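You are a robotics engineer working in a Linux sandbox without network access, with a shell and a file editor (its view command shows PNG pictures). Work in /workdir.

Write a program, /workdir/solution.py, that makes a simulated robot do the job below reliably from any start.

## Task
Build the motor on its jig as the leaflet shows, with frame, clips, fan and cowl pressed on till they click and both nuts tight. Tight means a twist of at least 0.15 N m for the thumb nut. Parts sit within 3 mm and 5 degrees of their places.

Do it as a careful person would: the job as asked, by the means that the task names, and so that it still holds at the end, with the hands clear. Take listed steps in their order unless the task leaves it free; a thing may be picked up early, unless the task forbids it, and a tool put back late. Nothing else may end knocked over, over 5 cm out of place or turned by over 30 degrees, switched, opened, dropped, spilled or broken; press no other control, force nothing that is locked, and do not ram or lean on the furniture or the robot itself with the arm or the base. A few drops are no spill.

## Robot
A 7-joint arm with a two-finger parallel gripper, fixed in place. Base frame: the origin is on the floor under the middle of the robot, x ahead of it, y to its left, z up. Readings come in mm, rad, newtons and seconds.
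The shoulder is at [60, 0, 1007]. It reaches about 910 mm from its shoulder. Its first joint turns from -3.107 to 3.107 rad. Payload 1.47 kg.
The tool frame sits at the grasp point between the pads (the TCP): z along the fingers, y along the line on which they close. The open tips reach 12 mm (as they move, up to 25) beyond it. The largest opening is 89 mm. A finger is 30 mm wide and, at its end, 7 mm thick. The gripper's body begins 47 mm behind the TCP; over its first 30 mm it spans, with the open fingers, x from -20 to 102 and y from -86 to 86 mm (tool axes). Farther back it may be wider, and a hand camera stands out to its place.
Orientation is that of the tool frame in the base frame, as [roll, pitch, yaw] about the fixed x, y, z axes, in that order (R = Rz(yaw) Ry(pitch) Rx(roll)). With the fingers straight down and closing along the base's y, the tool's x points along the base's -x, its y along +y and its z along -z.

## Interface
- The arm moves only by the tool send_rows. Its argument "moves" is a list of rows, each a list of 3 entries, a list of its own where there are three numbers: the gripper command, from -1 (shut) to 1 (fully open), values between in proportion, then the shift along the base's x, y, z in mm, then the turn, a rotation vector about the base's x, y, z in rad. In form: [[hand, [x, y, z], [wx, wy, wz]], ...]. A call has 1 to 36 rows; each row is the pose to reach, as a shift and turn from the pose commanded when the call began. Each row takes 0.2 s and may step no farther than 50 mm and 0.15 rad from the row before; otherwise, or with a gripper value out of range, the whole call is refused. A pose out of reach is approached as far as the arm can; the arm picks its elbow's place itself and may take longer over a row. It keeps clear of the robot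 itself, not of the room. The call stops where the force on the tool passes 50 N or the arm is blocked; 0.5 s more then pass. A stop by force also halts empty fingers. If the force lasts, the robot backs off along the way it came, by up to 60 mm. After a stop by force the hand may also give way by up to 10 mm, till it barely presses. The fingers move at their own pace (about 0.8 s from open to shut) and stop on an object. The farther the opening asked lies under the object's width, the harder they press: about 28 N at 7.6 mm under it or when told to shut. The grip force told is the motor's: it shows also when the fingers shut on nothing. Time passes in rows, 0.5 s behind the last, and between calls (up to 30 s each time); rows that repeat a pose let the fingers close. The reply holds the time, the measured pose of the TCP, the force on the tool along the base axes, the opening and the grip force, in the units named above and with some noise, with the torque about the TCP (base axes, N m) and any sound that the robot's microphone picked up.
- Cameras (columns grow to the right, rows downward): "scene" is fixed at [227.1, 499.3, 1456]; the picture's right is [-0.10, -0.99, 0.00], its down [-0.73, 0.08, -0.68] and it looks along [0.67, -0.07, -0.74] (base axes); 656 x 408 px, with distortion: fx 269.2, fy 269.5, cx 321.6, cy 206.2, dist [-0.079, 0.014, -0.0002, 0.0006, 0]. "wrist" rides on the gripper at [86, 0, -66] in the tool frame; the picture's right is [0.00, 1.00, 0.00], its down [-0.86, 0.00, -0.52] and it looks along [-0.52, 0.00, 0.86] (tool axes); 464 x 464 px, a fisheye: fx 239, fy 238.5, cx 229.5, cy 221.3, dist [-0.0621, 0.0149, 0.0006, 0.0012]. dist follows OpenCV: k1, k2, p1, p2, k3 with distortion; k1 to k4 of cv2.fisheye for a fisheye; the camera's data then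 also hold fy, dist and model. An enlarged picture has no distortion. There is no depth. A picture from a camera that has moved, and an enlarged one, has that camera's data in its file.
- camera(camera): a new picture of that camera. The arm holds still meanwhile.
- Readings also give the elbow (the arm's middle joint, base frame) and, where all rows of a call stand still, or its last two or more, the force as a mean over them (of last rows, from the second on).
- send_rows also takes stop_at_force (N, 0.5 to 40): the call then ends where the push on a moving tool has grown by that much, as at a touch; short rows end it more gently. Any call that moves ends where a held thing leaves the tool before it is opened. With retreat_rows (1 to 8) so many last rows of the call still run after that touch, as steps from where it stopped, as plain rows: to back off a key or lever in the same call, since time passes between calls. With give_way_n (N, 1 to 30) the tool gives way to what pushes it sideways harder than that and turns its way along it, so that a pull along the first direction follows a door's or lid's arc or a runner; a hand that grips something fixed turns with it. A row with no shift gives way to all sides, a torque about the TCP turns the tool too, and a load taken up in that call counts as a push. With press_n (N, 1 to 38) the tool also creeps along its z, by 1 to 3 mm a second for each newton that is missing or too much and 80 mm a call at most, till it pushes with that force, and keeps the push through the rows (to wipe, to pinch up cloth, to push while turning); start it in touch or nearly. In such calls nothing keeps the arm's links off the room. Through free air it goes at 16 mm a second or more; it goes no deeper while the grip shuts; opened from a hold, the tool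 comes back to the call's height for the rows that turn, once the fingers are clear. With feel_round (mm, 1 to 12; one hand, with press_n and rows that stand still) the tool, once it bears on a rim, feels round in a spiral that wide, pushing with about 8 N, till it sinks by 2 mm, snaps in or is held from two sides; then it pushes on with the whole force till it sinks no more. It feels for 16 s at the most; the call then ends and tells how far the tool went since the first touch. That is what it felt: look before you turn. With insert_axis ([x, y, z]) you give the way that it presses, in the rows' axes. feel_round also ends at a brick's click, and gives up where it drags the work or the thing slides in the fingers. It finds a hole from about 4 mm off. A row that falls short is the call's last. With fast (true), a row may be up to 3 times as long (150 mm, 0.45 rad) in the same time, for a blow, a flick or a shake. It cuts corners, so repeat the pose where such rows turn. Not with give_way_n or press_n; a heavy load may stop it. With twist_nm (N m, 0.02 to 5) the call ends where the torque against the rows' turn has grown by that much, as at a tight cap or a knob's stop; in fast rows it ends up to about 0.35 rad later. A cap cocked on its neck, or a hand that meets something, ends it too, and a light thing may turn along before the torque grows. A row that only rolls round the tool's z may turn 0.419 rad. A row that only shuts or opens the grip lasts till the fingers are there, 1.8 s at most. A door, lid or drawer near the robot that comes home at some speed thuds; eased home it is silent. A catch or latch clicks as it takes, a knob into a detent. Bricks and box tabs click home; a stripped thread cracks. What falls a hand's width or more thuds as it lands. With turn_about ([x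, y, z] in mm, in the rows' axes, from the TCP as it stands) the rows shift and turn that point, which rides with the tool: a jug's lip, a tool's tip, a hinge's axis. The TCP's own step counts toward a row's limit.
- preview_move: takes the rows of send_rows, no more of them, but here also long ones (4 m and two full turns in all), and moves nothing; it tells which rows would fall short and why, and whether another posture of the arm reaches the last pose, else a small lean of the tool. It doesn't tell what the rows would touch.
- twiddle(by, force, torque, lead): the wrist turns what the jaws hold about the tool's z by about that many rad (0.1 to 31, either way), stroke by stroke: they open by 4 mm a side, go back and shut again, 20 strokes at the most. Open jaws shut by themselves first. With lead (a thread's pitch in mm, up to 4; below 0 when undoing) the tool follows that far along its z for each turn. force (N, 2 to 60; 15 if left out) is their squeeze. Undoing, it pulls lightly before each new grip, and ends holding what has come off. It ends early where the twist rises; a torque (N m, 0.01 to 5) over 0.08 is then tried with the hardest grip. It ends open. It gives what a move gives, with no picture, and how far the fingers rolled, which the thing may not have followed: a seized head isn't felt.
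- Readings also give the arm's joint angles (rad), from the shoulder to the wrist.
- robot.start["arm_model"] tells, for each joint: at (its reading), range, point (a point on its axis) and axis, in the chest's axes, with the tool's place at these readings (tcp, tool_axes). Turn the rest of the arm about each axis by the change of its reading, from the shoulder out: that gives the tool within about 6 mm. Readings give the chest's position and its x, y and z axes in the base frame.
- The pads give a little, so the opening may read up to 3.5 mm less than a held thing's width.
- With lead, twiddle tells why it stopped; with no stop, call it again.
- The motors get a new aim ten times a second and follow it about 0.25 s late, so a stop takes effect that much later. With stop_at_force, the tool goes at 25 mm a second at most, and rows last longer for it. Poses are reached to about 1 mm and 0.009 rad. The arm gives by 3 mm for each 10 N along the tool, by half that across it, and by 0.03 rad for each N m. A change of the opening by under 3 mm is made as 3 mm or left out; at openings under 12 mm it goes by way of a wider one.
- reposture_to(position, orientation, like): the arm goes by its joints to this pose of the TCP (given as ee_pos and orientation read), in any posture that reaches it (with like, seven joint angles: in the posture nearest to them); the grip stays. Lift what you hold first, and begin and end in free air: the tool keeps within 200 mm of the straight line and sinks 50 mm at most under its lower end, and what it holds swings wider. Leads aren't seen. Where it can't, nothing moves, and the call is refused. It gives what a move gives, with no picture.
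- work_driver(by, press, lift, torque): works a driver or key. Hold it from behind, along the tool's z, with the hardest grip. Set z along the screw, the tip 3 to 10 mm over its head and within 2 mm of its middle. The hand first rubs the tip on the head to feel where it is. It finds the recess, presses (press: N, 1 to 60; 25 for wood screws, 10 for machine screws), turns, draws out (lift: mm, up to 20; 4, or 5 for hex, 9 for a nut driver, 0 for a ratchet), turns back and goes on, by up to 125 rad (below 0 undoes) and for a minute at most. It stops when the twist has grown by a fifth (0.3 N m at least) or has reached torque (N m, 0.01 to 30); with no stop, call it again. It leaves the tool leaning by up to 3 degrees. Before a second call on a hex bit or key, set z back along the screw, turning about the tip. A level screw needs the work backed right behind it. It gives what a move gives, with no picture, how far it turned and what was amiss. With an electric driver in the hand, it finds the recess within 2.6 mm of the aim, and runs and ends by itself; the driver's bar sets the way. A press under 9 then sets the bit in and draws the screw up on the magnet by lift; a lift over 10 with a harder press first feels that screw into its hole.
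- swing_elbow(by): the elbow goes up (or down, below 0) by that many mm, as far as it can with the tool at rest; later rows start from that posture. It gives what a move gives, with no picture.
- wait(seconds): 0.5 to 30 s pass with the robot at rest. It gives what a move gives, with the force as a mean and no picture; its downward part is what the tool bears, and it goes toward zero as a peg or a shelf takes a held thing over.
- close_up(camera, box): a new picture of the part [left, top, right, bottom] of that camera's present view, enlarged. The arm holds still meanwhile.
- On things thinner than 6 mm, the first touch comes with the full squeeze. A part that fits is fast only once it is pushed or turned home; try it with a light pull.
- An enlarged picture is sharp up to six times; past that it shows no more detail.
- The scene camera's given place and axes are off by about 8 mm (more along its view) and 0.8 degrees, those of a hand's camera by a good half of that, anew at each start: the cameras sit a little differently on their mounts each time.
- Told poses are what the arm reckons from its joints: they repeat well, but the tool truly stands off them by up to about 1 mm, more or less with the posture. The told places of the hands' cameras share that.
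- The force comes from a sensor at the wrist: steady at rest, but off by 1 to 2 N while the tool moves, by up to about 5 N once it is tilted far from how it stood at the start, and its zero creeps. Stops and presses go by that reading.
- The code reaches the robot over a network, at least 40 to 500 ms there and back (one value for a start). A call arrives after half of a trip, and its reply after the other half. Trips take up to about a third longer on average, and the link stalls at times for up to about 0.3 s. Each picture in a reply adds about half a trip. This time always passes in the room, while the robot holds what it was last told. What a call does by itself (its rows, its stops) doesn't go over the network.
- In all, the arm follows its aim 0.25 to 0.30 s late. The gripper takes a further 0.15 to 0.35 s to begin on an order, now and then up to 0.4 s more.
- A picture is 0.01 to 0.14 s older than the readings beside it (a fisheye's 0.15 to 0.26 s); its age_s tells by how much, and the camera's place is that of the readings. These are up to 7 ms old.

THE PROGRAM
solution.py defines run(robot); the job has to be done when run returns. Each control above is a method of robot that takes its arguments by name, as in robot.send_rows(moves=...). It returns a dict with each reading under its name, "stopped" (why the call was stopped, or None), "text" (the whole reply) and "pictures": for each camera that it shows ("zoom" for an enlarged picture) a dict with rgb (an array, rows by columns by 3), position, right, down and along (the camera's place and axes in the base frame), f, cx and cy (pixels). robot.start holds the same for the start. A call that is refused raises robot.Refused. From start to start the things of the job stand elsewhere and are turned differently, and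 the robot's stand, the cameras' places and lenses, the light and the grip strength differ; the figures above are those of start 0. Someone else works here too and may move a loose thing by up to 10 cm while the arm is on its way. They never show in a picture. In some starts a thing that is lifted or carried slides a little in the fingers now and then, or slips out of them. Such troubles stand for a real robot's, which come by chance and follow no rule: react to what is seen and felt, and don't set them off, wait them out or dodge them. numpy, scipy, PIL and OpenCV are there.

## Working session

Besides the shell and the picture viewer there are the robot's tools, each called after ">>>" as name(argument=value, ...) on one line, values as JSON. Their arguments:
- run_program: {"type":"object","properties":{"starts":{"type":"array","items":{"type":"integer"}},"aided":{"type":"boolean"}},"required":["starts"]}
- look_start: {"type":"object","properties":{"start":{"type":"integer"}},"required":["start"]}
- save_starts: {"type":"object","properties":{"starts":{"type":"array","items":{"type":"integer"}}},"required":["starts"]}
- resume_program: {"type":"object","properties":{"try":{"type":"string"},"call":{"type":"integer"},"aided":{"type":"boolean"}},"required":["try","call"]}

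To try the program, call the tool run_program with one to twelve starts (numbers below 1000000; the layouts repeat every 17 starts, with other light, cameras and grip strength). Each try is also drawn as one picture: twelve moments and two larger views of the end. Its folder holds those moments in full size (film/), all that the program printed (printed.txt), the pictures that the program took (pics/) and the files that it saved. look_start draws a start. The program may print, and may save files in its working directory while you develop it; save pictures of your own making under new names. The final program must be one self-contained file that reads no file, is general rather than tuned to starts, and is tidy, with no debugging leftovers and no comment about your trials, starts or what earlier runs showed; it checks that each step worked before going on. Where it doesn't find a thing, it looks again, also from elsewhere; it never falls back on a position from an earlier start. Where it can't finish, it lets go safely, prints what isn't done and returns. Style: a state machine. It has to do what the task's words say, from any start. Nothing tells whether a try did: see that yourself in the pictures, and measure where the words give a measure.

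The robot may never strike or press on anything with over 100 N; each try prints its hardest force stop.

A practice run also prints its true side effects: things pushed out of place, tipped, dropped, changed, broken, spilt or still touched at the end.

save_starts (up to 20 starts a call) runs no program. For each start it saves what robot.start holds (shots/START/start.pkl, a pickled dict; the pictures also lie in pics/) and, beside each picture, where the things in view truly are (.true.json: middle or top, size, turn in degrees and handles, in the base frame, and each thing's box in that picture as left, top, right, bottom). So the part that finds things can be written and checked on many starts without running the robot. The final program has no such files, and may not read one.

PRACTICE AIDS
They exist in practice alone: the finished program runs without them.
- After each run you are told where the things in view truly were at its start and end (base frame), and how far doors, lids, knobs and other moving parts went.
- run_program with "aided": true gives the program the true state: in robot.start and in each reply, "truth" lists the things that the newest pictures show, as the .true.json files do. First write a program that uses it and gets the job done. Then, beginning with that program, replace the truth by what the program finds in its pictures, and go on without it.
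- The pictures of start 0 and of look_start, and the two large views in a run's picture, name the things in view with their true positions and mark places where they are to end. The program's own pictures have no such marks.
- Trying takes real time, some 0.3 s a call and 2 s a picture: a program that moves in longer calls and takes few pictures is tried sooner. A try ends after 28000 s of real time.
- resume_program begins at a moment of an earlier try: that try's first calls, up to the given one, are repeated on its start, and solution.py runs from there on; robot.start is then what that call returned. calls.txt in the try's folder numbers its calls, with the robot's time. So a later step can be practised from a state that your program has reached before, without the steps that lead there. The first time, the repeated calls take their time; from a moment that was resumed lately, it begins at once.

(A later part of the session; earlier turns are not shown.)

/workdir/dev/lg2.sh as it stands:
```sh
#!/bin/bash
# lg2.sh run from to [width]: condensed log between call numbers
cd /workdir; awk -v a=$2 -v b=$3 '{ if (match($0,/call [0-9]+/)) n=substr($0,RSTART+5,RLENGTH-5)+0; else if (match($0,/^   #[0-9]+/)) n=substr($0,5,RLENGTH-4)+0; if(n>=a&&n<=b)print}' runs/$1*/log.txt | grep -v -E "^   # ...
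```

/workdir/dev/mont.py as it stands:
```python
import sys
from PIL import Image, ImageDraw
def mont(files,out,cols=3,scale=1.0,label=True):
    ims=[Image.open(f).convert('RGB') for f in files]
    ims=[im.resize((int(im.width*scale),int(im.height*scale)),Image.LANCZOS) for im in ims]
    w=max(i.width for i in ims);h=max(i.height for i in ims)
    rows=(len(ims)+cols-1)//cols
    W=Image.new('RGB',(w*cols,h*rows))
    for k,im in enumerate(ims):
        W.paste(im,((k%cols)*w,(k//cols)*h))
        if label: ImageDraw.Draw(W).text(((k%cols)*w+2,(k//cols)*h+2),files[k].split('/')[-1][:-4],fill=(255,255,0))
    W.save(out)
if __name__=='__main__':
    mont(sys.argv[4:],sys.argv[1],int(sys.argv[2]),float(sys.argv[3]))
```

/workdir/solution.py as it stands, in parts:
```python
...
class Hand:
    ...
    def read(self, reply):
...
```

>>> run_program(starts=[79,80,81,82,83,84,85,86])

```text
start 79: the program ran to its end; ended at 1677 s after 609 calls; force stops 0; side effects: none; picture: runs/035_start79/film.png
truly, at the start (base frame, mm): drive end shield middle [439.0, 206.0, 752.0], turned -45.0 degrees; small ball bearing middle [765.0, 197.0, 762.0], turned -45.0 degrees; small ball bearing middle [804.0, 158.0, 762.0], turned -45.0 degrees; curved magnet middle [290.0, 370.0, 767.0], turned -42.0 degrees; curved magnet middle [300.0, 306.0, 767.0], turned 115.0 degrees; small armature middle [400.0, 520.0, 821.0], turned -45.0 degrees; brush plate middle [861.0, 101.0, 764.0], turned -45.0 degrees; small carbon brush middle [532.0, 170.0, 747.0], turned -38.0 degrees; spacer sleeve middle [645.0, -34.0, 750.0], turned -65.0 degrees; small carbon brush middle [596.0, 23.0, 747.0], turned -70.0 degrees; spacer sleeve middle [674.0, -72.0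, 750.0], turned -54.0 degrees; fan end shield middle [418.0, 392.0, 748.0], turned -73.0 degrees; motor frame middle [568.0, 410.0, 795.0], turned -24.0 degrees; brush clip middle [704.0, 105.0, 748.0], turned -56.0 degrees; thumb nut middle [697.0, 31.0, 747.0], turned -61.0 degrees; brush clip middle [663.0, 5.0, 748.0], turned -36.0 degrees
truly, at the end (base frame, mm): drive end shield middle [594.0, 255.0, 786.0], turned -46.0 degrees; brush plate middle [595.0, 255.0, 850.0], turned -45.0 degrees; spacer sleeve middle [565.0, 285.0, 860.0], turned -100.0 degrees; fan end shield middle [595.0, 255.0, 878.0], turned 134.0 degrees; motor frame middle [594.0, 255.0, 839.0], turned -46.0 degrees; thumb nut middle [564.0, 285.0, 889.0], turned -124.0 degrees; thumb nut middle [624.0, 224.0, 889.0], turned -74.0 degrees; cooling fan middle [595.0, 255.0, 891.0], turned -135.0 degrees; fan cowl middle [595.0, 255.0, 894.0], turned -83.0 degrees; leaflet middle [731.0, 514.0, 873.0], turned -45.0 degrees
  s10 approach #257: clip is not where it was
test drop step 10 clip call 285 row 0/25
  step 10 done after 5 setbacks
test drop step 13 bearing call 395 row 29/33
  step 13 done after 2 setbacks
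test drop step 14 fan end shield call 442 row 2/39
  step 14 done after 1 setbacks
test drop step 16 thumb nut call 517 row 0/35
  step 16 done after 1 setbacks
The motor is built.
built 19 real 1228

start 80: the program ran to its end; ended at 1659 s after 638 calls; force stops 0; side effects: none; picture: runs/035_start80/film.png
truly, at the start (base frame, mm): drive end shield middle [397.0, 244.0, 752.0], turned -33.0 degrees; small ball bearing middle [765.0, 197.0, 762.0], turned -45.0 degrees; small ball bearing middle [804.0, 158.0, 762.0], turned -45.0 degrees; curved magnet middle [224.0, 370.0, 767.0], turned -29.0 degrees; curved magnet middle [399.0, 338.0, 767.0], turned 134.0 degrees; small armature middle [400.0, 520.0, 821.0], turned -45.0 degrees; brush plate middle [861.0, 101.0, 764.0], turned -45.0 degrees; small carbon brush middle [559.0, 51.0, 747.0], turned -16.0 degrees; spacer sleeve middle [586.0, -6.0, 750.0], turned -52.0 degrees; small carbon brush middle [598.0, 67.0, 747.0], turned -10.0 degrees; spacer sleeve middle [671.0, -52.0, 750.0], turned -80.0 degrees; fan end shield middle [463.0, 401.0, 748.0], turned -31.0 degrees; motor frame middle [541.0, 468.0, 795.0], turned -48.0 degrees; brush clip middle [685.0, 90.0, 748.0], turned -78.0 degrees; thumb nut middle [683.0, 5.0, 747.0], turned -46.0 degrees; brush clip middle [594.0, 141.0, 748.0], turned -46.0 degrees
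truly, at the end (base frame, mm): drive end shield middle [594.0, 255.0, 786.0], turned -45.0 degrees; brush plate middle [595.0, 255.0, 850.0], turned -45.0 degrees; fan end shield middle [595.0, 255.0, 878.0], turned -45.0 degrees; motor frame middle [594.0, 255.0, 839.0], turned 135.0 degrees; thumb nut middle [625.0, 224.0, 889.0], turned -114.0 degrees; thumb nut middle [564.0, 285.0, 889.0], turned -145.0 degrees; cooling fan middle [595.0, 255.0, 891.0], turned -73.0 degrees; fan cowl middle [595.0, 255.0, 894.0], turned -91.0 degrees; leaflet middle [808.0, 486.0, 873.0], turned -46.0 degrees
test drop step 1 bearing call 68 row 17/22
  step 1 done after 1 setbacks
test drop step 6 brush plate call 225 row 1/35
  s6 insert #250: brush plate does not go in
  step 6 done after 2 setbacks
test drop step 10 clip call 341 row 12/43
  step 10 done after 2 setbacks
test drop step 11 sleeve call 400 row 15/32
  step 11 done after 1 setbacks
  step 12 done after 1 setbacks
The motor is built.
built 19 real 1191

start 81: the program ran to its end; ended at 2037 s after 797 calls; force stops 0; side effects: none; picture: runs/035_start81/film.png
truly, at the start (base frame, mm): drive end shield middle [423.0, 248.0, 752.0], turned -42.0 degrees; small ball bearing middle [765.0, 197.0, 762.0], turned -45.0 degrees; small ball bearing middle [804.0, 158.0, 762.0], turned -45.0 degrees; curved magnet middle [251.0, 349.0, 767.0], turned -38.0 degrees; curved magnet middle [305.0, 410.0, 767.0], turned 160.0 degrees; small armature middle [400.0, 520.0, 821.0], turned -45.0 degrees; brush plate middle [861.0, 101.0, 764.0], turned -45.0 degrees; small carbon brush middle [541.0, 95.0, 747.0], turned -49.0 degrees; spacer sleeve middle [657.0, -21.0, 750.0], turned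 -42.0 degrees; small carbon brush middle [611.0, -20.0, 747.0], turned -7.0 degrees; spacer sleeve middle [678.0, -68.0, 750.0], turned -45.0 degrees; fan end shield middle [444.0, 370.0, 748.0], turned -62.0 degrees; motor frame middle [512.0, 445.0, 795.0], turned -43.0 degrees; brush clip middle [571.0, 120.0, 748.0], turned -63.0 degrees; thumb nut middle [682.0, 6.0, 747.0], turned -53.0 degrees; brush clip middle [715.0, 80.0, 748.0], turned -25.0 degrees
truly, at the end (base frame, mm): drive end shield middle [595.0, 254.0, 786.0], turned -46.0 degrees; brush plate middle [595.0, 255.0, 850.0], turned -46.0 degrees; spacer sleeve middle [565.0, 285.0, 860.0], turned -118.0 degrees; spacer sleeve middle [625.0, 224.0, 860.0], turned -91.0 degrees; fan end shield middle [595.0, 255.0, 878.0], turned 134.0 degrees; motor frame middle [595.0, 254.0, 839.0], turned -46.0 degrees; thumb nut middle [625.0, 224.0, 889.0], turned -124.0 degrees; brush clip middle [581.0, 240.0, 859.0], turned -46.0 degrees; thumb nut middle [565.0, 285.0, 889.0], turned 128.0 degrees; cooling fan middle [595.0, 255.0, 891.0], turned -133.0 degrees; fan cowl middle [595.0, 255.0, 894.0], turned -68.0 degrees; leaflet middle [811.0, 457.0, 873.0], turned -29.0 degrees
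test drop step 5 armature call 157 row 16/33
  step 5 done after 2 setbacks
test drop step 7 brush call 226 row 14/25
  step 7 done after 1 setbacks
  step 8 done after 1 setbacks
test drop step 10 clip call 323 row 1/28
  step 10 done after 3 setbacks
test drop step 16 thumb nut call 516 row 9/41
  s16 approach #545: thumb nut is not where it was
  step 16 done after 5 setbacks
test drop step 17 fan call 630 row 20/27
  step 17 done after 1 setbacks
The motor is built.
built 19 real 1547

start 82: the program ran to its end; ended at 1667 s after 653 calls; force stops 0; side effects: none; picture: runs/035_start82/film.png
truly, at the start (base frame, mm): drive end shield middle [360.0, 284.0, 752.0], turned -42.0 degrees; small ball bearing middle [765.0, 197.0, 762.0], turned -45.0 degrees; small ball bearing middle [804.0, 158.0, 762.0], turned -45.0 degrees; curved magnet middle [287.0, 354.0, 767.0], turned -15.0 degrees; curved magnet middle [295.0, 428.0, 767.0], turned 143.0 degrees; small armature middle [400.0, 520.0, 821.0], turned -45.0 degrees; brush plate middle [861.0, 101.0, 764.0], turned -45.0 degrees; small carbon brush middle [545.0, 48.0, 747.0], turned -61.0 degrees; spacer sleeve middle [664.0, -63.0, 750.0], turned -45.0 degrees; small carbon brush middle [602.0, 34.0, 747.0], turned -16.0 degrees; spacer sleeve middle [735.0, -108.0, 750.0], turned -10.0 degrees; fan end shield middle [403.0, 354.0, 748.0], turned -48.0 degrees; motor frame middle [523.0, 412.0, 795.0], turned -41.0 degrees; brush clip middle [546.0, 102.0, 748.0], turned -58.0 degrees; thumb nut middle [692.0, 14.0, 747.0], turned -65.0 degrees; brush clip middle [599.0, 90.0, 748.0], turned -44.0 degrees
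truly, at the end (base frame, mm): drive end shield middle [595.0, 254.0, 786.0], turned -46.0 degrees; brush plate middle [596.0, 254.0, 850.0], turned -46.0 degrees; spacer sleeve middle [566.0, 286.0, 860.0], turned -91.0 degrees; fan end shield middle [596.0, 255.0, 878.0], turned 134.0 degrees; motor frame middle [595.0, 254.0, 839.0], turned -46.0 degrees; thumb nut middle [565.0, 285.0, 889.0], turned -144.0 degrees; thumb nut middle [625.0, 223.0, 889.0], turned -114.0 degrees; cooling fan middle [595.0, 255.0, 891.0], turned -112.0 degrees; fan cowl middle [596.0, 255.0, 894.0], turned -94.0 degrees; leaflet middle [669.0, 487.0, 873.0], turned -43.0 degrees
test drop step 1 bearing call 69 row 3/22
  step 1 done after 1 setbacks
test drop step 10 clip call 287 row 17/24
  s10 approach #335: clip is not where it was
  step 10 done after 4 setbacks
test drop step 11 sleeve call 374 row 1/35
  step 11 done after 1 setbacks
test drop step 13 bearing call 429 row 10/32
  step 13 done after 2 setbacks
  s14 insert #483: fan end shield does not go in
  step 14 done after 1 setbacks
  s15 bring #507: thumb nut was lost or held up on the way
  step 15 done after 1 setbacks
test drop step 17 fan call 594 row 0/28
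  step 17 done after 1 setbacks
The motor is built.
built 19 real 1253

start 83: the program ran to its end; ended at 1776 s after 619 calls; force stops 0; side effects: none; picture: runs/035_start83/film.png
truly, at the start (base frame, mm): drive end shield middle [375.0, 267.0, 752.0], turned -19.0 degrees; small ball bearing middle [765.0, 197.0, 762.0], turned -45.0 degrees; small ball bearing middle [804.0, 158.0, 762.0], turned -45.0 degrees; curved magnet middle [325.0, 502.0, 767.0], turned -66.0 degrees; curved magnet middle [334.0, 412.0, 767.0], turned 105.0 degrees; small armature middle [400.0, 520.0, 821.0], turned -45.0 degrees; brush plate middle [861.0, 101.0, 764.0], turned -45.0 degrees; small carbon brush middle [583.0, 28.0, 747.0], turned -12.0 degrees; spacer sleeve middle [793.0, 23.0, 750.0], turned -42.0 degrees; small carbon brush middle [659.0, -31.0, 747.0], turned -14.0 degrees; spacer sleeve middle [686.0, -77.0, 750.0], turned -57.0 degrees; fan end shield middle [457.0, 374.0, 748.0], turned -45.0 degrees; motor frame middle [516.0, 460.0, 795.0], turned -36.0 degrees; brush clip middle [589.0, 81.0, 748.0], turned -3.0 degrees; thumb nut middle [687.0, 19.0, 747.0], turned -48.0 degrees; brush clip middle [617.0, 9.0, 748.0], turned -58.0 degrees
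truly, at the end (base frame, mm): drive end shield middle [595.0, 254.0, 786.0], turned -46.0 degrees; brush plate middle [594.0, 254.0, 850.0], turned -46.0 degrees; fan end shield middle [595.0, 254.0, 878.0], turned -47.0 degrees; motor frame middle [595.0, 254.0, 839.0], turned -46.0 degrees; thumb nut middle [565.0, 286.0, 889.0], turned -120.0 degrees; thumb nut middle [624.0, 223.0, 889.0], turned -100.0 degrees; cooling fan middle [595.0, 255.0, 891.0], turned -89.0 degrees; fan cowl middle [595.0, 254.0, 894.0], turned -88.0 degrees; leaflet middle [792.0, 465.0, 873.0], turned -56.0 degrees
  step 4 done after 1 setbacks
test drop step 8 brush call 227 row 12/27
  step 8 done after 1 setbacks
test drop step 10 clip call 283 row 3/29
  s10 approach #296: clip is not where it was
  step 10 done after 3 setbacks
test drop step 11 sleeve call 349 row 10/37
  step 11 done after 1 setbacks
test drop step 12 sleeve call 385 row 1/42
  step 12 done after 2 setbacks
test drop step 13 bearing call 436 row 26/33
  nudge 445
  step 13 done after 2 setbacks
The motor is built.
built 19 real 1231

start 84: the program ran to its end; ended at 1558 s after 591 calls; force stops 0; side effects: none; picture: runs/035_start84/film.png
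truly, at the start (base frame, mm): drive end shield middle [344.0, 318.0, 752.0], turned -35.0 degrees; small ball bearing middle [765.0, 197.0, 762.0], turned -45.0 degrees; small ball bearing middle [804.0, 158.0, 762.0], turned -45.0 degrees; curved magnet middle [250.0, 376.0, 767.0], turned -64.0 degrees; curved magnet middle [399.0, 418.0, 767.0], turned 139.0 degrees; small armature middle [400.0, 520.0, 821.0], turned -45.0 degrees; brush plate middle [861.0, 101.0, 764.0], turned -45.0 degrees; small carbon brush middle [597.0, 51.0, 747.0], turned -48.0 degrees; spacer sleeve middle [702.0, 100.0, 750.0], turned -80.0 degrees; small carbon brush middle [575.0, 73.0, 747.0], turned -14.0 degrees; spacer sleeve middle [663.0, -87.0, 750.0], turned -60.0 degrees; fan end shield middle [479.0, 358.0, 748.0], turned -38.0 degrees; motor frame middle [592.0, 404.0, 795.0], turned -25.0 degrees; brush clip middle [481.0, 99.0, 748.0], turned -50.0 degrees; thumb nut middle [703.0, -9.0, 747.0], turned -50.0 degrees; brush clip middle [585.0, 17.0, 748.0], turned -26.0 degrees
truly, at the end (base frame, mm): drive end shield middle [593.0, 255.0, 786.0], turned -46.0 degrees; brush plate middle [593.0, 254.0, 850.0], turned -46.0 degrees; spacer sleeve middle [564.0, 286.0, 860.0], turned -91.0 degrees; fan end shield middle [593.0, 255.0, 878.0], turned 134.0 degrees; motor frame middle [593.0, 255.0, 839.0], turned -46.0 degrees; thumb nut middle [623.0, 224.0, 889.0], turned -119.0 degrees; thumb nut middle [564.0, 286.0, 889.0], turned -86.0 degrees; cooling fan middle [594.0, 255.0, 891.0], turned -56.0 degrees; fan cowl middle [593.0, 255.0, 894.0], turned -117.0 degrees; leaflet middle [819.0, 433.0, 873.0], turned -50.0 degrees
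test drop step 1 bearing call 69 row 4/22
  step 1 done after 1 setbacks
test drop step 4 magnet call 150 row 7/40
  step 4 done after 1 setbacks
test drop step 7 brush call 227 row 21/27
  step 7 done after 1 setbacks
  s8 approach #275: brush is not where it was
  step 8 done after 2 setbacks
test drop step 9 clip call 308 row 11/28
  step 9 done after 1 setbacks
test drop step 18 cowl call 556 row 4/34
  step 18 done after 1 setbacks
The motor is built.
built 19 real 1129

start 85: the program ran to its end; ended at 1831 s after 650 calls; force stops 0; side effects: none; picture: runs/035_start85/film.png
truly, at the start (base frame, mm): drive end shield middle [334.0, 317.0, 752.0], turned -24.0 degrees; small ball bearing middle [765.0, 197.0, 762.0], turned -45.0 degrees; small ball bearing middle [804.0, 159.0, 762.0], turned -43.0 degrees; curved magnet middle [297.0, 513.0, 767.0], turned -61.0 degrees; curved magnet middle [380.0, 438.0, 767.0], turned 177.0 degrees; small armature middle [400.0, 520.0, 821.0], turned -45.0 degrees; brush plate middle [861.0, 101.0, 764.0], turned -45.0 degrees; small carbon brush middle [577.0, 80.0, 747.0], turned -69.0 degrees; spacer sleeve middle [763.0, -39.0, 750.0], turned -66.0 degrees; small carbon brush middle [595.0, 8.0, 747.0], turned -24.0 degrees; spacer sleeve middle [747.0, -102.0, 750.0], turned -66.0 degrees; fan end shield middle [433.0, 361.0, 748.0], turned -45.0 degrees; motor frame middle [506.0, 427.0, 795.0], turned -19.0 degrees; brush clip middle [508.0, 115.0, 748.0], turned -36.0 degrees; thumb nut middle [695.0, -2.0, 747.0], turned -30.0 degrees; brush clip middle [644.0, 37.0, 748.0], turned -32.0 degrees
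truly, at the end (base frame, mm): drive end shield middle [594.0, 255.0, 786.0], turned -45.0 degrees; brush plate middle [594.0, 255.0, 850.0], turned -45.0 degrees; fan end shield middle [594.0, 255.0, 878.0], turned -45.0 degrees; motor frame middle [594.0, 255.0, 839.0], turned -45.0 degrees; thumb nut middle [624.0, 225.0, 889.0], turned -99.0 degrees; thumb nut middle [563.0, 285.0, 889.0], turned -139.0 degrees; cooling fan middle [594.0, 255.0, 891.0], turned -54.0 degrees; fan cowl middle [594.0, 255.0, 894.0], turned -84.0 degrees; leaflet middle [817.0, 447.0, 873.0], turned -50.0 degrees
test drop step 1 bearing call 67 row 4/22
  step 1 done after 1 setbacks
test drop step 3 magnet call 125 row 16/44
  step 3 done after 2 setbacks
  step 4 done after 2 setbacks
test drop step 8 brush call 285 row 24/29
  step 8 done after 2 setbacks
test drop step 9 clip call 337 row 9/29
  step 9 done after 1 setbacks
test drop step 10 clip call 376 row 14/24
  step 10 done after 3 setbacks
The motor is built.
built 19 real 1288

start 86: the program ran to its end; ended at 1543 s after 582 calls; force stops 0; side effects: none; picture: runs/035_start86/film.png
truly, at the start (base frame, mm): drive end shield middle [404.0, 265.0, 752.0], turned -58.0 degrees; small ball bearing middle [765.0, 197.0, 762.0], turned -45.0 degrees; small ball bearing middle [804.0, 158.0, 762.0], turned -45.0 degrees; curved magnet middle [314.0, 364.0, 767.0], turned -17.0 degrees; curved magnet middle [266.0, 403.0, 767.0], turned 165.0 degrees; small armature middle [400.0, 520.0, 821.0], turned -45.0 degrees; brush plate middle [861.0, 101.0, 764.0], turned -45.0 degrees; small carbon brush middle [575.0, 20.0, 747.0], turned -67.0 degrees; spacer sleeve middle [630.0, -58.0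, 750.0], turned -42.0 degrees; small carbon brush middle [542.0, 54.0, 747.0], turned -39.0 degrees; spacer sleeve middle [743.0, -76.0, 750.0], turned -48.0 degrees; fan end shield middle [408.0, 385.0, 748.0], turned -46.0 degrees; motor frame middle [495.0, 436.0, 795.0], turned -59.0 degrees; brush clip middle [593.0, 100.0, 748.0], turned -10.0 degrees; thumb nut middle [697.0, -2.0, 747.0], turned -42.0 degrees; brush clip middle [630.0, 115.0, 748.0], turned -24.0 degrees
truly, at the end (base frame, mm): drive end shield middle [595.0, 254.0, 786.0], turned 134.0 degrees; brush plate middle [595.0, 254.0, 850.0], turned -46.0 degrees; spacer sleeve middle [625.0, 223.0, 860.0], turned -94.0 degrees; fan end shield middle [595.0, 255.0, 878.0], turned 134.0 degrees; motor frame middle [595.0, 254.0, 839.0], turned 134.0 degrees; brush clip middle [581.0, 240.0, 859.0], turned -46.0 degrees; thumb nut middle [625.0, 224.0, 889.0], turned -113.0 degrees; thumb nut middle [565.0, 285.0, 889.0], turned -96.0 degrees; cooling fan middle [595.0, 255.0, 891.0], turned -73.0 degrees; fan cowl middle [595.0, 255.0, 894.0], turned -79.0 degrees; leaflet middle [751.0, 428.0, 873.0], turned -39.0 degrees
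  s0 approach #48: drive end shield is not where it was
  step 0 done after 1 setbacks
test drop step 2 frame call 98 row 0/19
  step 2 done after 1 setbacks
test drop step 3 magnet call 142 row 20/29
  step 3 done after 1 setbacks
  step 4 done after 1 setbacks
test drop step 8 brush call 272 row 2/25
  step 8 done after 1 setbacks
test drop step 12 sleeve call 377 row 0/43
  step 12 done after 2 setbacks
The motor is built.
built 19 real 1132
```

```bash
cd /workdir; dev/lg2.sh 035_start82 474 496 140 | head -24; echo; dev/lg2.sh 034_start77 388 404 140 | head -16; echo; dev/lg2.sh 035_start80 243 258 140 | head -16; python3 dev/mont.py pics/m.png 4 0.5 runs/035_start79/ov/025[57]* runs/035_start82/ov/033[35]* runs/035_start83/ov/029[46]* runs/035_start84/ov/027[35]*
```

```text
== 14 fan end shield bring call 475 real 732
 fit 0478_7_fanendsh s0.78 n343 J[-44. 2.61 140.43] yaw-0.5 up[-0.09 0.18]
 fit 0479_8_brushpla s0.87 n91 J[ 0.66 1.24 69.82] yaw-0.7 up[ 0.03 -0.02]
 slip [-0.06 -0.31 -0.24] [-0.13 0.15 -0.06]
== 14 fan end shield insert call 479 real 740
 #481 10 {'stop': 5} t1055 p[ 1.1 1.4 141.3] F[-0.1 -0.6 -0.3] w58.1 stopped in row 5:
 #483 9 {'stop': 5} t1059 p[ 0.5 1.1 152.5] F[ 0.7 -0.2 -1.2] w58.1
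!! SETBACK insert the fan end shield does not go in
 fit 0485_9_fanendsh s0.79 n342 J[ 0.54 1.46 129.9 ] yaw-0.6 up[-0.45 0.16]
== 14 fan end shield bring call 485 real 745
 fit 0487_0_fanendsh s0.76 n342 J[-43.46 2.23 140.14] yaw-1.1 up[0.06 0.03]
 fit 0488_1_brushpla s0.94 n80 J[ 0.63 1.04 69.91] yaw-0.7 up[ 0.01 -0. ]
 slip [-0.03 0.05 -0.04] [-0.06 -0.05 -0.04]
== 14 fan end shield insert call 488 real 748
 #490 10 {'stop': 5} t1068 p[ 1.1 0.8 118.7] F[-0.1 -0.2 2.2] w58.1
== 14 fan end shield check call 492 real 757

 fit 0390_2_fanendsh s0.79 n340 J[-44.32 2.04 139.29] yaw-0.5 up[-0.4 0.13]
 fit 0391_3_brushpla s0.84 n94 J[ 1.05 1.32 69.56] yaw-1.5 up[-0.03 -0.03]
 slip [ 0.23 0.21 -0.01] [-0.01 0.35 -0.02]
== 14 fan end shield insert call 391 real 886
 #393 10 {'stop': 5} t885 p[ 1.6 1.7 140.9] F[-0.2 -0.5 0. ] w57.9 stopped in row 5:
 #395 9 {'stop': 5} t889 p[ 1. 1.6 152. ] F[ 0.5 0.3 -1.1] w57.9
!! SETBACK insert the fan end shield does not go in
 fit 0397_4_fanendsh s0.84 n340 J[ 0.64 1.58 129.58] yaw-1.5 up[-0.26 0.17]
== 14 fan end shield bring call 397 real 892
 fit 0399_5_fanendsh s0.77 n340 J[-43.37 2.13 139.58] yaw-1.4 up[ 0.08 -0.01]
 fit 0400_6_brushpla s0.79 n95 J[ 0.94 1.06 69.43] yaw-1.5 up[-0.03 -0.02]
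 slip [0.01 0.13 0.02] [-0.06 -0. 0. ]
== 14 fan end shield insert call 400 real 898

== 6 brush plate insert call 243 real 373
 #248 17 {'stop': 5} t544 p[ -6.4 -2.3 122.1] F[-0.4 -0.9 -2.8] w57.5 stopped in row 9:
 #250 16 {'stop': 5} t550 p[ -6.5 -2.8 149.4] F[-0.2 -0.6 -2.9] w57.5
!! SETBACK insert the brush plate does not go in
 #253 reposture_to t556 p[ -56.5 -150.1 325.7] F[ 0. -0.2 -1.4] w57.5
 fit 0254_8_brushpla s0.79 n215 J[ -57.19 -151.43 305.49] yaw48.7 up[ 9.12 26.02]
== 6 brush plate bring call 254 real 389
 fit 0257_9_brushpla s0.87 n215 J[-41.04 -14.35 140.3 ] yaw-0.1 up[0.71 0.15]
 fit 0258_0_frame s0.75 n162 J[ 0.42 0.43 10.09] yaw0.1 up[0.03 0.17]
 slip [-0.2 0.07 -0.13] [ 0.03 -0.66 0.06]
== 6 brush plate insert call 258 real 396
```

View /workdir/pics/m.png

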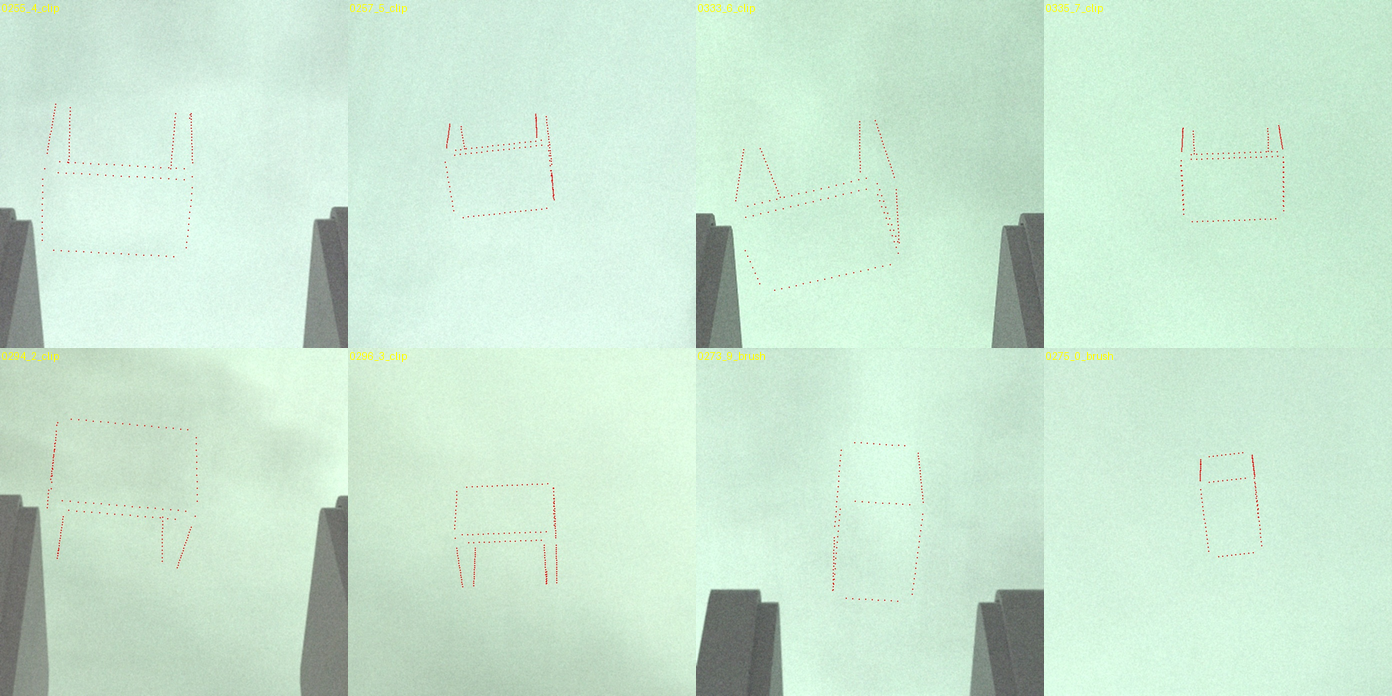

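```bash
cd /workdir; sed -n 1,20p src/a_geom.py; dev/build.sh; wc -l solution.py; python3 -m pyflakes solution.py 2>&1 | head; grep -n -i -E "open\(|pickle|json|debug|trial|start [0-9]|print\(|truth|sleep" solution.py; awk 'length>120' solution.py | wc -l; tail -8 solution.py; python3 - <<'E'
import ast,re
s=open('/workdir/solution.py').read(); t=ast.parse(s)
names=set()
for n in ast.walk(t):
    if isinstance(n,(ast.FunctionDef,ast.ClassDef)): names.add(n.name)
    if isinstance(n,ast.Name) and isinstance(n.ctx,ast.Store): names.add(n.id)
    if isinstance(n,ast.alias): names.add(n.asname or n.name)
    if isinstance(n,ast.Attribute) and isinstance(n.ctx,ast.Store): names.add(n.attr)
    if isinstance(n,ast.arg): names.add(n.arg)
print([n for n in names if len(re.findall(r'\b'+n+r'\b',s))<2])
E
```

```text
"""Builds the leaflet's small motor on its jig.

The hand camera is calibrated on the jig, the bench is searched for the parts, and a state machine
takes each part through find, pick, carry, fit and check. Parts are located by fitting their edges
to close-ups. Lengths are in mm and angles in rad; poses are 4 x 4 matrices in the base frame.
"""
from collections import Counter
from dataclasses import dataclass, replace
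from functools import cached_property
from itertools import product, takewhile

import cv2
import numpy as np
from scipy.ndimage import maximum_filter1d, minimum_filter1d
from scipy.optimize import least_squares
from scipy.spatial import cKDTree
from scipy.spatial.transform import Rotation

PI = np.pi
DEG = PI / 180
2023 solution.py
python3.13: No module named pyflakes
2011:        print(f"Not done: {', '.join(undone)} ({self.trouble})." if undone else "The motor is built.")
0

def run(robot):
    job = Job(robot)
    state = job.find_jig
    while state:
        state = job.advance(state)


[]
```

>>> run_program(starts=[101,102,103,104,105,106,107,108,109,110])

```text
start 101: the program ran to its end; ended at 1354 s after 506 calls; force stops 0; side effects: none; picture: runs/036_start101/film.png
truly, at the start (base frame, mm): drive end shield middle [344.0, 318.0, 752.0], turned -35.0 degrees; small ball bearing middle [765.0, 197.0, 762.0], turned -45.0 degrees; small ball bearing middle [804.0, 158.0, 762.0], turned -45.0 degrees; curved magnet middle [250.0, 376.0, 767.0], turned -64.0 degrees; curved magnet middle [399.0, 418.0, 767.0], turned 139.0 degrees; small armature middle [400.0, 520.0, 821.0], turned -45.0 degrees; brush plate middle [861.0, 101.0, 764.0], turned -45.0 degrees; small carbon brush middle [597.0, 51.0, 747.0], turned -48.0 degrees; spacer sleeve middle [702.0, 100.0, 750.0], turned -80.0 degrees; small carbon brush middle [575.0, 73.0, 747.0], turned -14.0 degrees; spacer sleeve middle [663.0, -87.0, 750.0], turned -60.0 degrees; fan end shield middle [479.0, 358.0, 748.0], turned -38.0 degrees; motor frame middle [592.0, 404.0, 795.0], turned -25.0 degrees; brush clip middle [481.0, 99.0, 748.0], turned -50.0 degrees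; thumb nut middle [703.0, -9.0, 747.0], turned -50.0 degrees; brush clip middle [585.0, 17.0, 748.0], turned -26.0 degrees
truly, at the end (base frame, mm): drive end shield middle [595.0, 254.0, 786.0], turned -46.0 degrees; brush plate middle [596.0, 254.0, 850.0], turned -46.0 degrees; spacer sleeve middle [625.0, 223.0, 860.0], turned -153.0 degrees; spacer sleeve middle [566.0, 285.0, 860.0], turned -100.0 degrees; fan end shield middle [595.0, 254.0, 878.0], turned 134.0 degrees; motor frame middle [595.0, 254.0, 839.0], turned -46.0 degrees; thumb nut middle [625.0, 223.0, 889.0], turned -138.0 degrees; thumb nut middle [565.0, 285.0, 889.0], turned -85.0 degrees; cooling fan middle [595.0, 254.0, 891.0], turned -42.0 degrees; fan cowl middle [595.0, 254.0, 894.0], turned -91.0 degrees; leaflet middle [819.0, 433.0, 873.0], turned -50.0 degrees
The motor is built.

start 102: the program ran to its end; ended at 1438 s after 522 calls; force stops 0; side effects: none; picture: runs/036_start102/film.png
truly, at the start (base frame, mm): drive end shield middle [334.0, 317.0, 752.0], turned -24.0 degrees; small ball bearing middle [765.0, 197.0, 762.0], turned -45.0 degrees; small ball bearing middle [804.0, 159.0, 762.0], turned -43.0 degrees; curved magnet middle [297.0, 513.0, 767.0], turned -61.0 degrees; curved magnet middle [380.0, 438.0, 767.0], turned 177.0 degrees; small armature middle [400.0, 520.0, 821.0], turned -45.0 degrees; brush plate middle [861.0, 101.0, 764.0], turned -45.0 degrees; spacer sleeve middle [763.0, -39.0, 750.0], turned -66.0 degrees; fan end shield middle [433.0, 361.0, 748.0], turned -45.0 degrees; motor frame middle [506.0, 427.0, 795.0], turned -19.0 degrees; brush clip middle [508.0, 115.0, 748.0], turned -36.0 degrees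; thumb nut middle [695.0, -2.0, 747.0], turned -30.0 degrees; brush clip middle [644.0, 37.0, 748.0], turned -32.0 degrees; thumb nut middle [828.0, -8.0, 747.0], turned -72.0 degrees; cooling fan middle [658.0, 143.0, 747.0], turned -54.0 degrees; fan cowl middle [754.0, 69.0, 752.0], turned -39.0 degrees
truly, at the end (base frame, mm): drive end shield middle [595.0, 255.0, 786.0], turned -45.0 degrees; brush plate middle [594.0, 254.0, 850.0], turned -45.0 degrees; fan end shield middle [595.0, 255.0, 878.0], turned -45.0 degrees; motor frame middle [595.0, 255.0, 839.0], turned -45.0 degrees; thumb nut middle [625.0, 224.0, 889.0], turned -100.0 degrees; thumb nut middle [564.0, 285.0, 889.0], turned -139.0 degrees; cooling fan middle [595.0, 255.0, 891.0], turned -54.0 degrees; fan cowl middle [595.0, 255.0, 894.0], turned -84.0 degrees; leaflet middle [817.0, 447.0, 873.0], turned -50.0 degrees
The motor is built.

start 103: the program ran to its end; ended at 1397 s after 494 calls; force stops 0; side effects: none; picture: runs/036_start103/film.png
truly, at the start (base frame, mm): drive end shield middle [404.0, 265.0, 752.0], turned -58.0 degrees; small ball bearing middle [765.0, 197.0, 762.0], turned -45.0 degrees; small ball bearing middle [804.0, 158.0, 762.0], turned -45.0 degrees; curved magnet middle [314.0, 364.0, 767.0], turned -17.0 degrees; curved magnet middle [266.0, 403.0, 767.0], turned 165.0 degrees; small armature middle [400.0, 520.0, 821.0], turned -45.0 degrees; brush plate middle [861.0, 101.0, 764.0], turned -45.0 degrees; small carbon brush middle [575.0, 20.0, 747.0], turned -67.0 degrees; spacer sleeve middle [630.0, -58.0, 750.0], turned -42.0 degrees; small carbon brush middle [542.0, 54.0, 747.0], turned -39.0 degrees;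 spacer sleeve middle [743.0, -76.0, 750.0], turned -48.0 degrees; fan end shield middle [408.0, 385.0, 748.0], turned -46.0 degrees; motor frame middle [495.0, 436.0, 795.0], turned -59.0 degrees; brush clip middle [593.0, 100.0, 748.0], turned -10.0 degrees; thumb nut middle [697.0, -2.0, 747.0], turned -42.0 degrees; brush clip middle [630.0, 115.0, 748.0], turned -24.0 degrees
truly, at the end (base frame, mm): drive end shield middle [594.0, 254.0, 786.0], turned 134.0 degrees; brush plate middle [595.0, 255.0, 850.0], turned -46.0 degrees; spacer sleeve middle [625.0, 224.0, 860.0], turned -87.0 degrees; spacer sleeve middle [565.0, 285.0, 860.0], turned -95.0 degrees; fan end shield middle [595.0, 255.0, 878.0], turned 135.0 degrees; motor frame middle [594.0, 254.0, 839.0], turned -46.0 degrees; brush clip middle [580.0, 240.0, 859.0], turned -45.0 degrees; thumb nut middle [624.0, 224.0, 889.0], turned -116.0 degrees; thumb nut middle [564.0, 285.0, 889.0], turned -97.0 degrees; cooling fan middle [595.0, 255.0, 891.0], turned -73.0 degrees; fan cowl middle [595.0, 255.0, 894.0], turned -79.0 degrees; leaflet middle [751.0, 428.0, 873.0], turned -39.0 degrees
The motor is built.

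start 104: the program ran to its end; ended at 1231 s after 501 calls; force stops 0; side effects: none; picture: runs/036_start104/film.png
truly, at the start (base frame, mm): drive end shield middle [341.0, 290.0, 752.0], turned -25.0 degrees; small ball bearing middle [765.0, 197.0, 762.0], turned -45.0 degrees; small ball bearing middle [804.0, 158.0, 762.0], turned -45.0 degrees; curved magnet middle [272.0, 496.0, 767.0], turned -17.0 degrees; curved magnet middle [321.0, 425.0, 767.0], turned 131.0 degrees; small armature middle [400.0, 520.0, 821.0], turned -45.0 degrees; brush plate middle [861.0, 101.0, 764.0], turned -45.0 degrees; small carbon brush middle [696.0, 106.0, 747.0], turned -69.0 degrees; spacer sleeve middle [652.0, 132.0, 750.0], turned -15.0 degrees; small carbon brush middle [604.0, 13.0, 747.0], turned -55.0 degrees; spacer sleeve middle [666.0, -86.0, 750.0], turned -35.0 degrees; fan end shield middle [459.0, 370.0, 748.0], turned -43.0 degrees; motor frame middle [599.0, 382.0, 795.0], turned -29.0 degrees; brush clip middle [629.0, 80.0, 748.0], turned -54.0 degrees; thumb nut middle [690.0, 23.0, 747.0], turned -58.0 degrees; brush clip middle [588.0, 95.0, 748.0], turned -49.0 degrees
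truly, at the end (base frame, mm): drive end shield middle [594.0, 255.0, 786.0], turned -45.0 degrees; brush plate middle [594.0, 255.0, 850.0], turned -45.0 degrees; fan end shield middle [594.0, 255.0, 878.0], turned -45.0 degrees; motor frame middle [594.0, 255.0, 839.0], turned -45.0 degrees; thumb nut middle [564.0, 285.0, 889.0], turned -126.0 degrees; thumb nut middle [624.0, 224.0, 889.0], turned -122.0 degrees; cooling fan middle [594.0, 255.0, 891.0], turned -125.0 degrees; fan cowl middle [594.0, 255.0, 894.0], turned -99.0 degrees; leaflet middle [817.0, 470.0, 873.0], turned -42.0 degrees
The motor is built.

start 105: the program ran to its end; ended at 1387 s after 512 calls; force stops 0; side effects: none; picture: runs/036_start105/film.png
truly, at the start (base frame, mm): drive end shield middle [426.0, 229.0, 752.0], turned -41.0 degrees; small ball bearing middle [765.0, 197.0, 762.0], turned -45.0 degrees; small ball bearing middle [804.0, 158.0, 762.0], turned -45.0 degrees; curved magnet middle [326.0, 266.0, 767.0], turned -68.0 degrees; curved magnet middle [359.0, 420.0, 767.0], turned 161.0 degrees; small armature middle [400.0, 520.0, 821.0], turned -45.0 degrees; brush plate middle [861.0, 101.0, 764.0], turned -45.0 degrees; small carbon brush middle [534.0, 86.0, 747.0], turned -41.0 degrees; spacer sleeve middle [696.0, 100.0, 750.0], turned -44.0 degrees; small carbon brush middle [643.0, 14.0, 747.0], turned -69.0 degrees; spacer sleeve middle [668.0, -13.0, 750.0], turned -73.0 degrees; fan end shield middle [488.0, 404.0, 748.0], turned -44.0 degrees; motor frame middle [605.0, 408.0, 795.0], turned -38.0 degrees; brush clip middle [541.0, 174.0, 748.0], turned -55.0 degrees; thumb nut middle [700.0, 26.0, 747.0], turned -47.0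 degrees; brush clip middle [612.0, 103.0, 748.0], turned -71.0 degrees
truly, at the end (base frame, mm): drive end shield middle [595.0, 255.0, 786.0], turned -46.0 degrees; brush plate middle [595.0, 255.0, 850.0], turned -45.0 degrees; fan end shield middle [595.0, 255.0, 878.0], turned -45.0 degrees; motor frame middle [595.0, 255.0, 839.0], turned -45.0 degrees; thumb nut middle [625.0, 224.0, 889.0], turned -72.0 degrees; thumb nut middle [565.0, 285.0, 889.0], turned -94.0 degrees; cooling fan middle [595.0, 255.0, 891.0], turned -74.0 degrees; fan cowl middle [595.0, 255.0, 894.0], turned -97.0 degrees
The motor is built.

start 106: the program ran to its end; ended at 1253 s after 493 calls; force stops 0; side effects: none; picture: runs/036_start106/film.png
truly, at the start (base frame, mm): drive end shield middle [442.0, 211.0, 752.0], turned -15.0 degrees; small ball bearing middle [765.0, 197.0, 762.0], turned -45.0 degrees; small ball bearing middle [804.0, 158.0, 762.0], turned -45.0 degrees; curved magnet middle [271.0, 309.0, 767.0], turned -33.0 degrees; curved magnet middle [334.0, 466.0, 767.0], turned 160.0 degrees; small armature middle [400.0, 520.0, 821.0], turned -45.0 degrees; brush plate middle [861.0, 101.0, 764.0], turned -45.0 degrees; small carbon brush middle [596.0, 40.0, 747.0], turned -40.0 degrees; spacer sleeve middle [630.0, -24.0, 750.0], turned -65.0 degrees; small carbon brush middle [600.0, 6.0, 747.0], turned -47.0 degrees; spacer sleeve middle [717.0, -113.0, 750.0], turned -24.0 degrees; fan end shield middle [420.0, 392.0, 748.0], turned -55.0 degrees; motor frame middle [563.0, 416.0, 795.0], turned -68.0 degrees; brush clip middle [492.0, 105.0, 748.0], turned -34.0 degrees; thumb nut middle [678.0, 15.0, 747.0],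 turned -36.0 degrees; brush clip middle [540.0, 68.0, 748.0], turned -55.0 degrees
truly, at the end (base frame, mm): drive end shield middle [594.0, 255.0, 786.0], turned -45.0 degrees; brush plate middle [594.0, 255.0, 850.0], turned -45.0 degrees; spacer sleeve middle [564.0, 285.0, 860.0], turned -110.0 degrees; fan end shield middle [595.0, 255.0, 878.0], turned 135.0 degrees; motor frame middle [594.0, 255.0, 839.0], turned 135.0 degrees; thumb nut middle [564.0, 285.0, 889.0], turned -107.0 degrees; thumb nut middle [625.0, 224.0, 889.0], turned -128.0 degrees; cooling fan middle [595.0, 255.0, 891.0], turned -109.0 degrees; fan cowl middle [595.0, 255.0, 894.0], turned -103.0 degrees; leaflet middle [751.0, 458.0, 873.0], turned -45.0 degrees
The motor is built.

start 107: the program ran to its end; ended at 1238 s after 478 calls; force stops 0; side effects: none; picture: runs/036_start107/film.png
truly, at the start (base frame, mm): drive end shield middle [337.0, 320.0, 752.0], turned -36.0 degrees; small ball bearing middle [765.0, 197.0, 762.0], turned -45.0 degrees; small ball bearing middle [804.0, 158.0, 762.0], turned -45.0 degrees; curved magnet middle [253.0, 429.0, 767.0], turned -28.0 degrees; curved magnet middle [396.0, 421.0, 767.0], turned 131.0 degrees; small armature middle [400.0, 520.0, 821.0], turned -45.0 degrees; brush plate middle [861.0, 101.0, 764.0], turned -45.0 degrees; small carbon brush middle [653.0, 110.0, 747.0], turned -28.0 degrees; spacer sleeve middle [695.0, 115.0, 750.0], turned -43.0 degrees; small carbon brush middle [569.0, 54.0, 747.0], turned -13.0 degrees; spacer sleeve middle [829.0, -35.0, 750.0], turned -81.0 degrees; fan end shield middle [460.0, 348.0, 748.0], turned -39.0 degrees; motor frame middle [526.0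, 434.0, 795.0], turned -59.0 degrees; brush clip middle [634.0, 144.0, 748.0], turned -54.0 degrees; thumb nut middle [693.0, 1.0, 747.0], turned -57.0 degrees; brush clip middle [679.0, 179.0, 748.0], turned -69.0 degrees
truly, at the end (base frame, mm): drive end shield middle [595.0, 254.0, 786.0], turned -46.0 degrees; brush plate middle [596.0, 254.0, 850.0], turned -46.0 degrees; fan end shield middle [595.0, 254.0, 878.0], turned 134.0 degrees; motor frame middle [595.0, 254.0, 839.0], turned 134.0 degrees; thumb nut middle [625.0, 223.0, 889.0], turned -128.0 degrees; thumb nut middle [565.0, 285.0, 889.0], turned -115.0 degrees; cooling fan middle [595.0, 254.0, 891.0], turned -138.0 degrees; fan cowl middle [595.0, 254.0, 894.0], turned -121.0 degrees; leaflet middle [737.0, 481.0, 873.0], turned -44.0 degrees
The motor is built.

start 108: the program ran to its end; ended at 1263 s after 518 calls; force stops 0; side effects: none; picture: runs/036_start108/film.png
truly, at the start (base frame, mm): drive end shield middle [361.0, 283.0, 752.0], turned -51.0 degrees; small ball bearing middle [765.0, 197.0, 762.0], turned -45.0 degrees; small ball bearing middle [804.0, 158.0, 762.0], turned -45.0 degrees; curved magnet middle [263.0, 474.0, 767.0], turned -46.0 degrees; curved magnet middle [280.0, 360.0, 767.0], turned 147.0 degrees; small armature middle [400.0, 520.0, 821.0], turned -45.0 degrees; brush plate middle [861.0, 101.0, 764.0], turned -45.0 degrees; small carbon brush middle [499.0, 112.0, 747.0], turned -43.0 degrees; spacer sleeve middle [620.0, -35.0, 750.0], turned -56.0 degrees; small carbon brush middle [509.0, 80.0, 747.0], turned -41.0 degrees; spacer sleeve middle [687.0, -86.0, 750.0], turned -38.0 degrees; fan end shield middle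 [447.0, 365.0, 748.0], turned -75.0 degrees; motor frame middle [586.0, 412.0, 795.0], turned -30.0 degrees; brush clip middle [690.0, 150.0, 748.0], turned -24.0 degrees; thumb nut middle [705.0, -10.0, 747.0], turned -27.0 degrees; brush clip middle [569.0, 66.0, 748.0], turned -65.0 degrees
truly, at the end (base frame, mm): drive end shield middle [594.0, 255.0, 786.0], turned 135.0 degrees; brush plate middle [595.0, 255.0, 850.0], turned -45.0 degrees; fan end shield middle [595.0, 255.0, 878.0], turned 135.0 degrees; motor frame middle [594.0, 255.0, 839.0], turned -45.0 degrees; thumb nut middle [625.0, 224.0, 889.0], turned -98.0 degrees; thumb nut middle [564.0, 285.0, 889.0], turned -57.0 degrees; cooling fan middle [595.0, 255.0, 891.0], turned -92.0 degrees; fan cowl middle [595.0, 255.0, 894.0], turned -98.0 degrees; leaflet middle [853.0, 428.0, 873.0], turned -56.0 degrees
The motor is built.

start 109: the program ran to its end; ended at 1336 s after 507 calls; force stops 0; side effects: none; picture: runs/036_start109/film.png
truly, at the start (base frame, mm): drive end shield middle [391.0, 266.0, 752.0], turned -33.0 degrees; small ball bearing middle [765.0, 197.0, 762.0], turned -45.0 degrees; small ball bearing middle [804.0, 158.0, 762.0], turned -45.0 degrees; curved magnet middle [257.0, 388.0, 767.0], turned -16.0 degrees; curved magnet middle [352.0, 459.0, 767.0], turned 134.0 degrees; small armature middle [400.0, 520.0, 821.0], turned -45.0 degrees; brush plate middle [861.0, 101.0, 764.0], turned -45.0 degrees; small carbon brush middle [502.0, 149.0, 747.0], turned -84.0 degrees; spacer sleeve middle [650.0, -18.0, 750.0], turned -62.0 degrees; small carbon brush middle [571.0, 46.0, 747.0], turned -47.0 degrees; spacer sleeve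 middle [666.0, -88.0, 750.0], turned -40.0 degrees; fan end shield middle [419.0, 380.0, 748.0], turned -32.0 degrees; motor frame middle [507.0, 448.0, 795.0], turned -29.0 degrees; brush clip middle [612.0, 105.0, 748.0], turned -7.0 degrees; thumb nut middle [707.0, 21.0, 747.0], turned -52.0 degrees; brush clip middle [658.0, 34.0, 748.0], turned -26.0 degrees
truly, at the end (base frame, mm): drive end shield middle [595.0, 255.0, 786.0], turned -46.0 degrees; brush plate middle [595.0, 255.0, 850.0], turned -45.0 degrees; fan end shield middle [595.0, 255.0, 878.0], turned 135.0 degrees; motor frame middle [595.0, 255.0, 839.0], turned -45.0 degrees; thumb nut middle [625.0, 224.0, 889.0], turned -121.0 degrees; thumb nut middle [565.0, 285.0, 889.0], turned -76.0 degrees; cooling fan middle [595.0, 255.0, 891.0], turned -78.0 degrees; fan cowl middle [595.0, 255.0, 894.0], turned -105.0 degrees; leaflet middle [779.0, 478.0, 873.0], turned -50.0 degrees
The motor is built.

start 110: the program ran to its end; ended at 1317 s after 491 calls; force stops 0; side effects: none; picture: runs/036_start110/film.png
truly, at the start (base frame, mm): drive end shield middle [346.0, 308.0, 752.0], turned -31.0 degrees; small ball bearing middle [765.0, 197.0, 762.0], turned -45.0 degrees; small ball bearing middle [804.0, 158.0, 762.0], turned -45.0 degrees; curved magnet middle [222.0, 390.0, 767.0], turned -47.0 degrees; curved magnet middle [383.0, 431.0, 767.0], turned 116.0 degrees; small armature middle [400.0, 520.0, 821.0], turned -45.0 degrees; brush plate middle [861.0, 101.0, 764.0], turned -45.0 degrees; small carbon brush middle [525.0, 115.0, 747.0], turned -61.0 degrees; spacer sleeve middle [714.0, 64.0, 750.0], turned -37.0 degrees; small carbon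 brush middle [618.0, 17.0, 747.0], turned -51.0 degrees; spacer sleeve middle [755.0, -33.0, 750.0], turned -19.0 degrees; fan end shield middle [456.0, 363.0, 748.0], turned -47.0 degrees; motor frame middle [606.0, 403.0, 795.0], turned -36.0 degrees; brush clip middle [479.0, 102.0, 748.0], turned -51.0 degrees; thumb nut middle [702.0, 9.0, 747.0], turned -55.0 degrees; brush clip middle [570.0, 90.0, 748.0], turned -11.0 degrees
truly, at the end (base frame, mm): drive end shield middle [595.0, 254.0, 786.0], turned -46.0 degrees; brush plate middle [596.0, 254.0, 850.0], turned -46.0 degrees; spacer sleeve middle [566.0, 285.0, 860.0], turned -83.0 degrees; fan end shield middle [596.0, 254.0, 878.0], turned -46.0 degrees; motor frame middle [595.0, 254.0, 839.0], turned -46.0 degrees; thumb nut middle [625.0, 223.0, 889.0], turned -125.0 degrees; thumb nut middle [566.0, 285.0, 889.0], turned -112.0 degrees; cooling fan middle [596.0, 254.0, 891.0], turned -147.0 degrees; fan cowl middle [596.0, 254.0, 894.0], turned -93.0 degrees; leaflet middle [776.0, 512.0, 873.0], turned -43.0 degrees
The motor is built.
```

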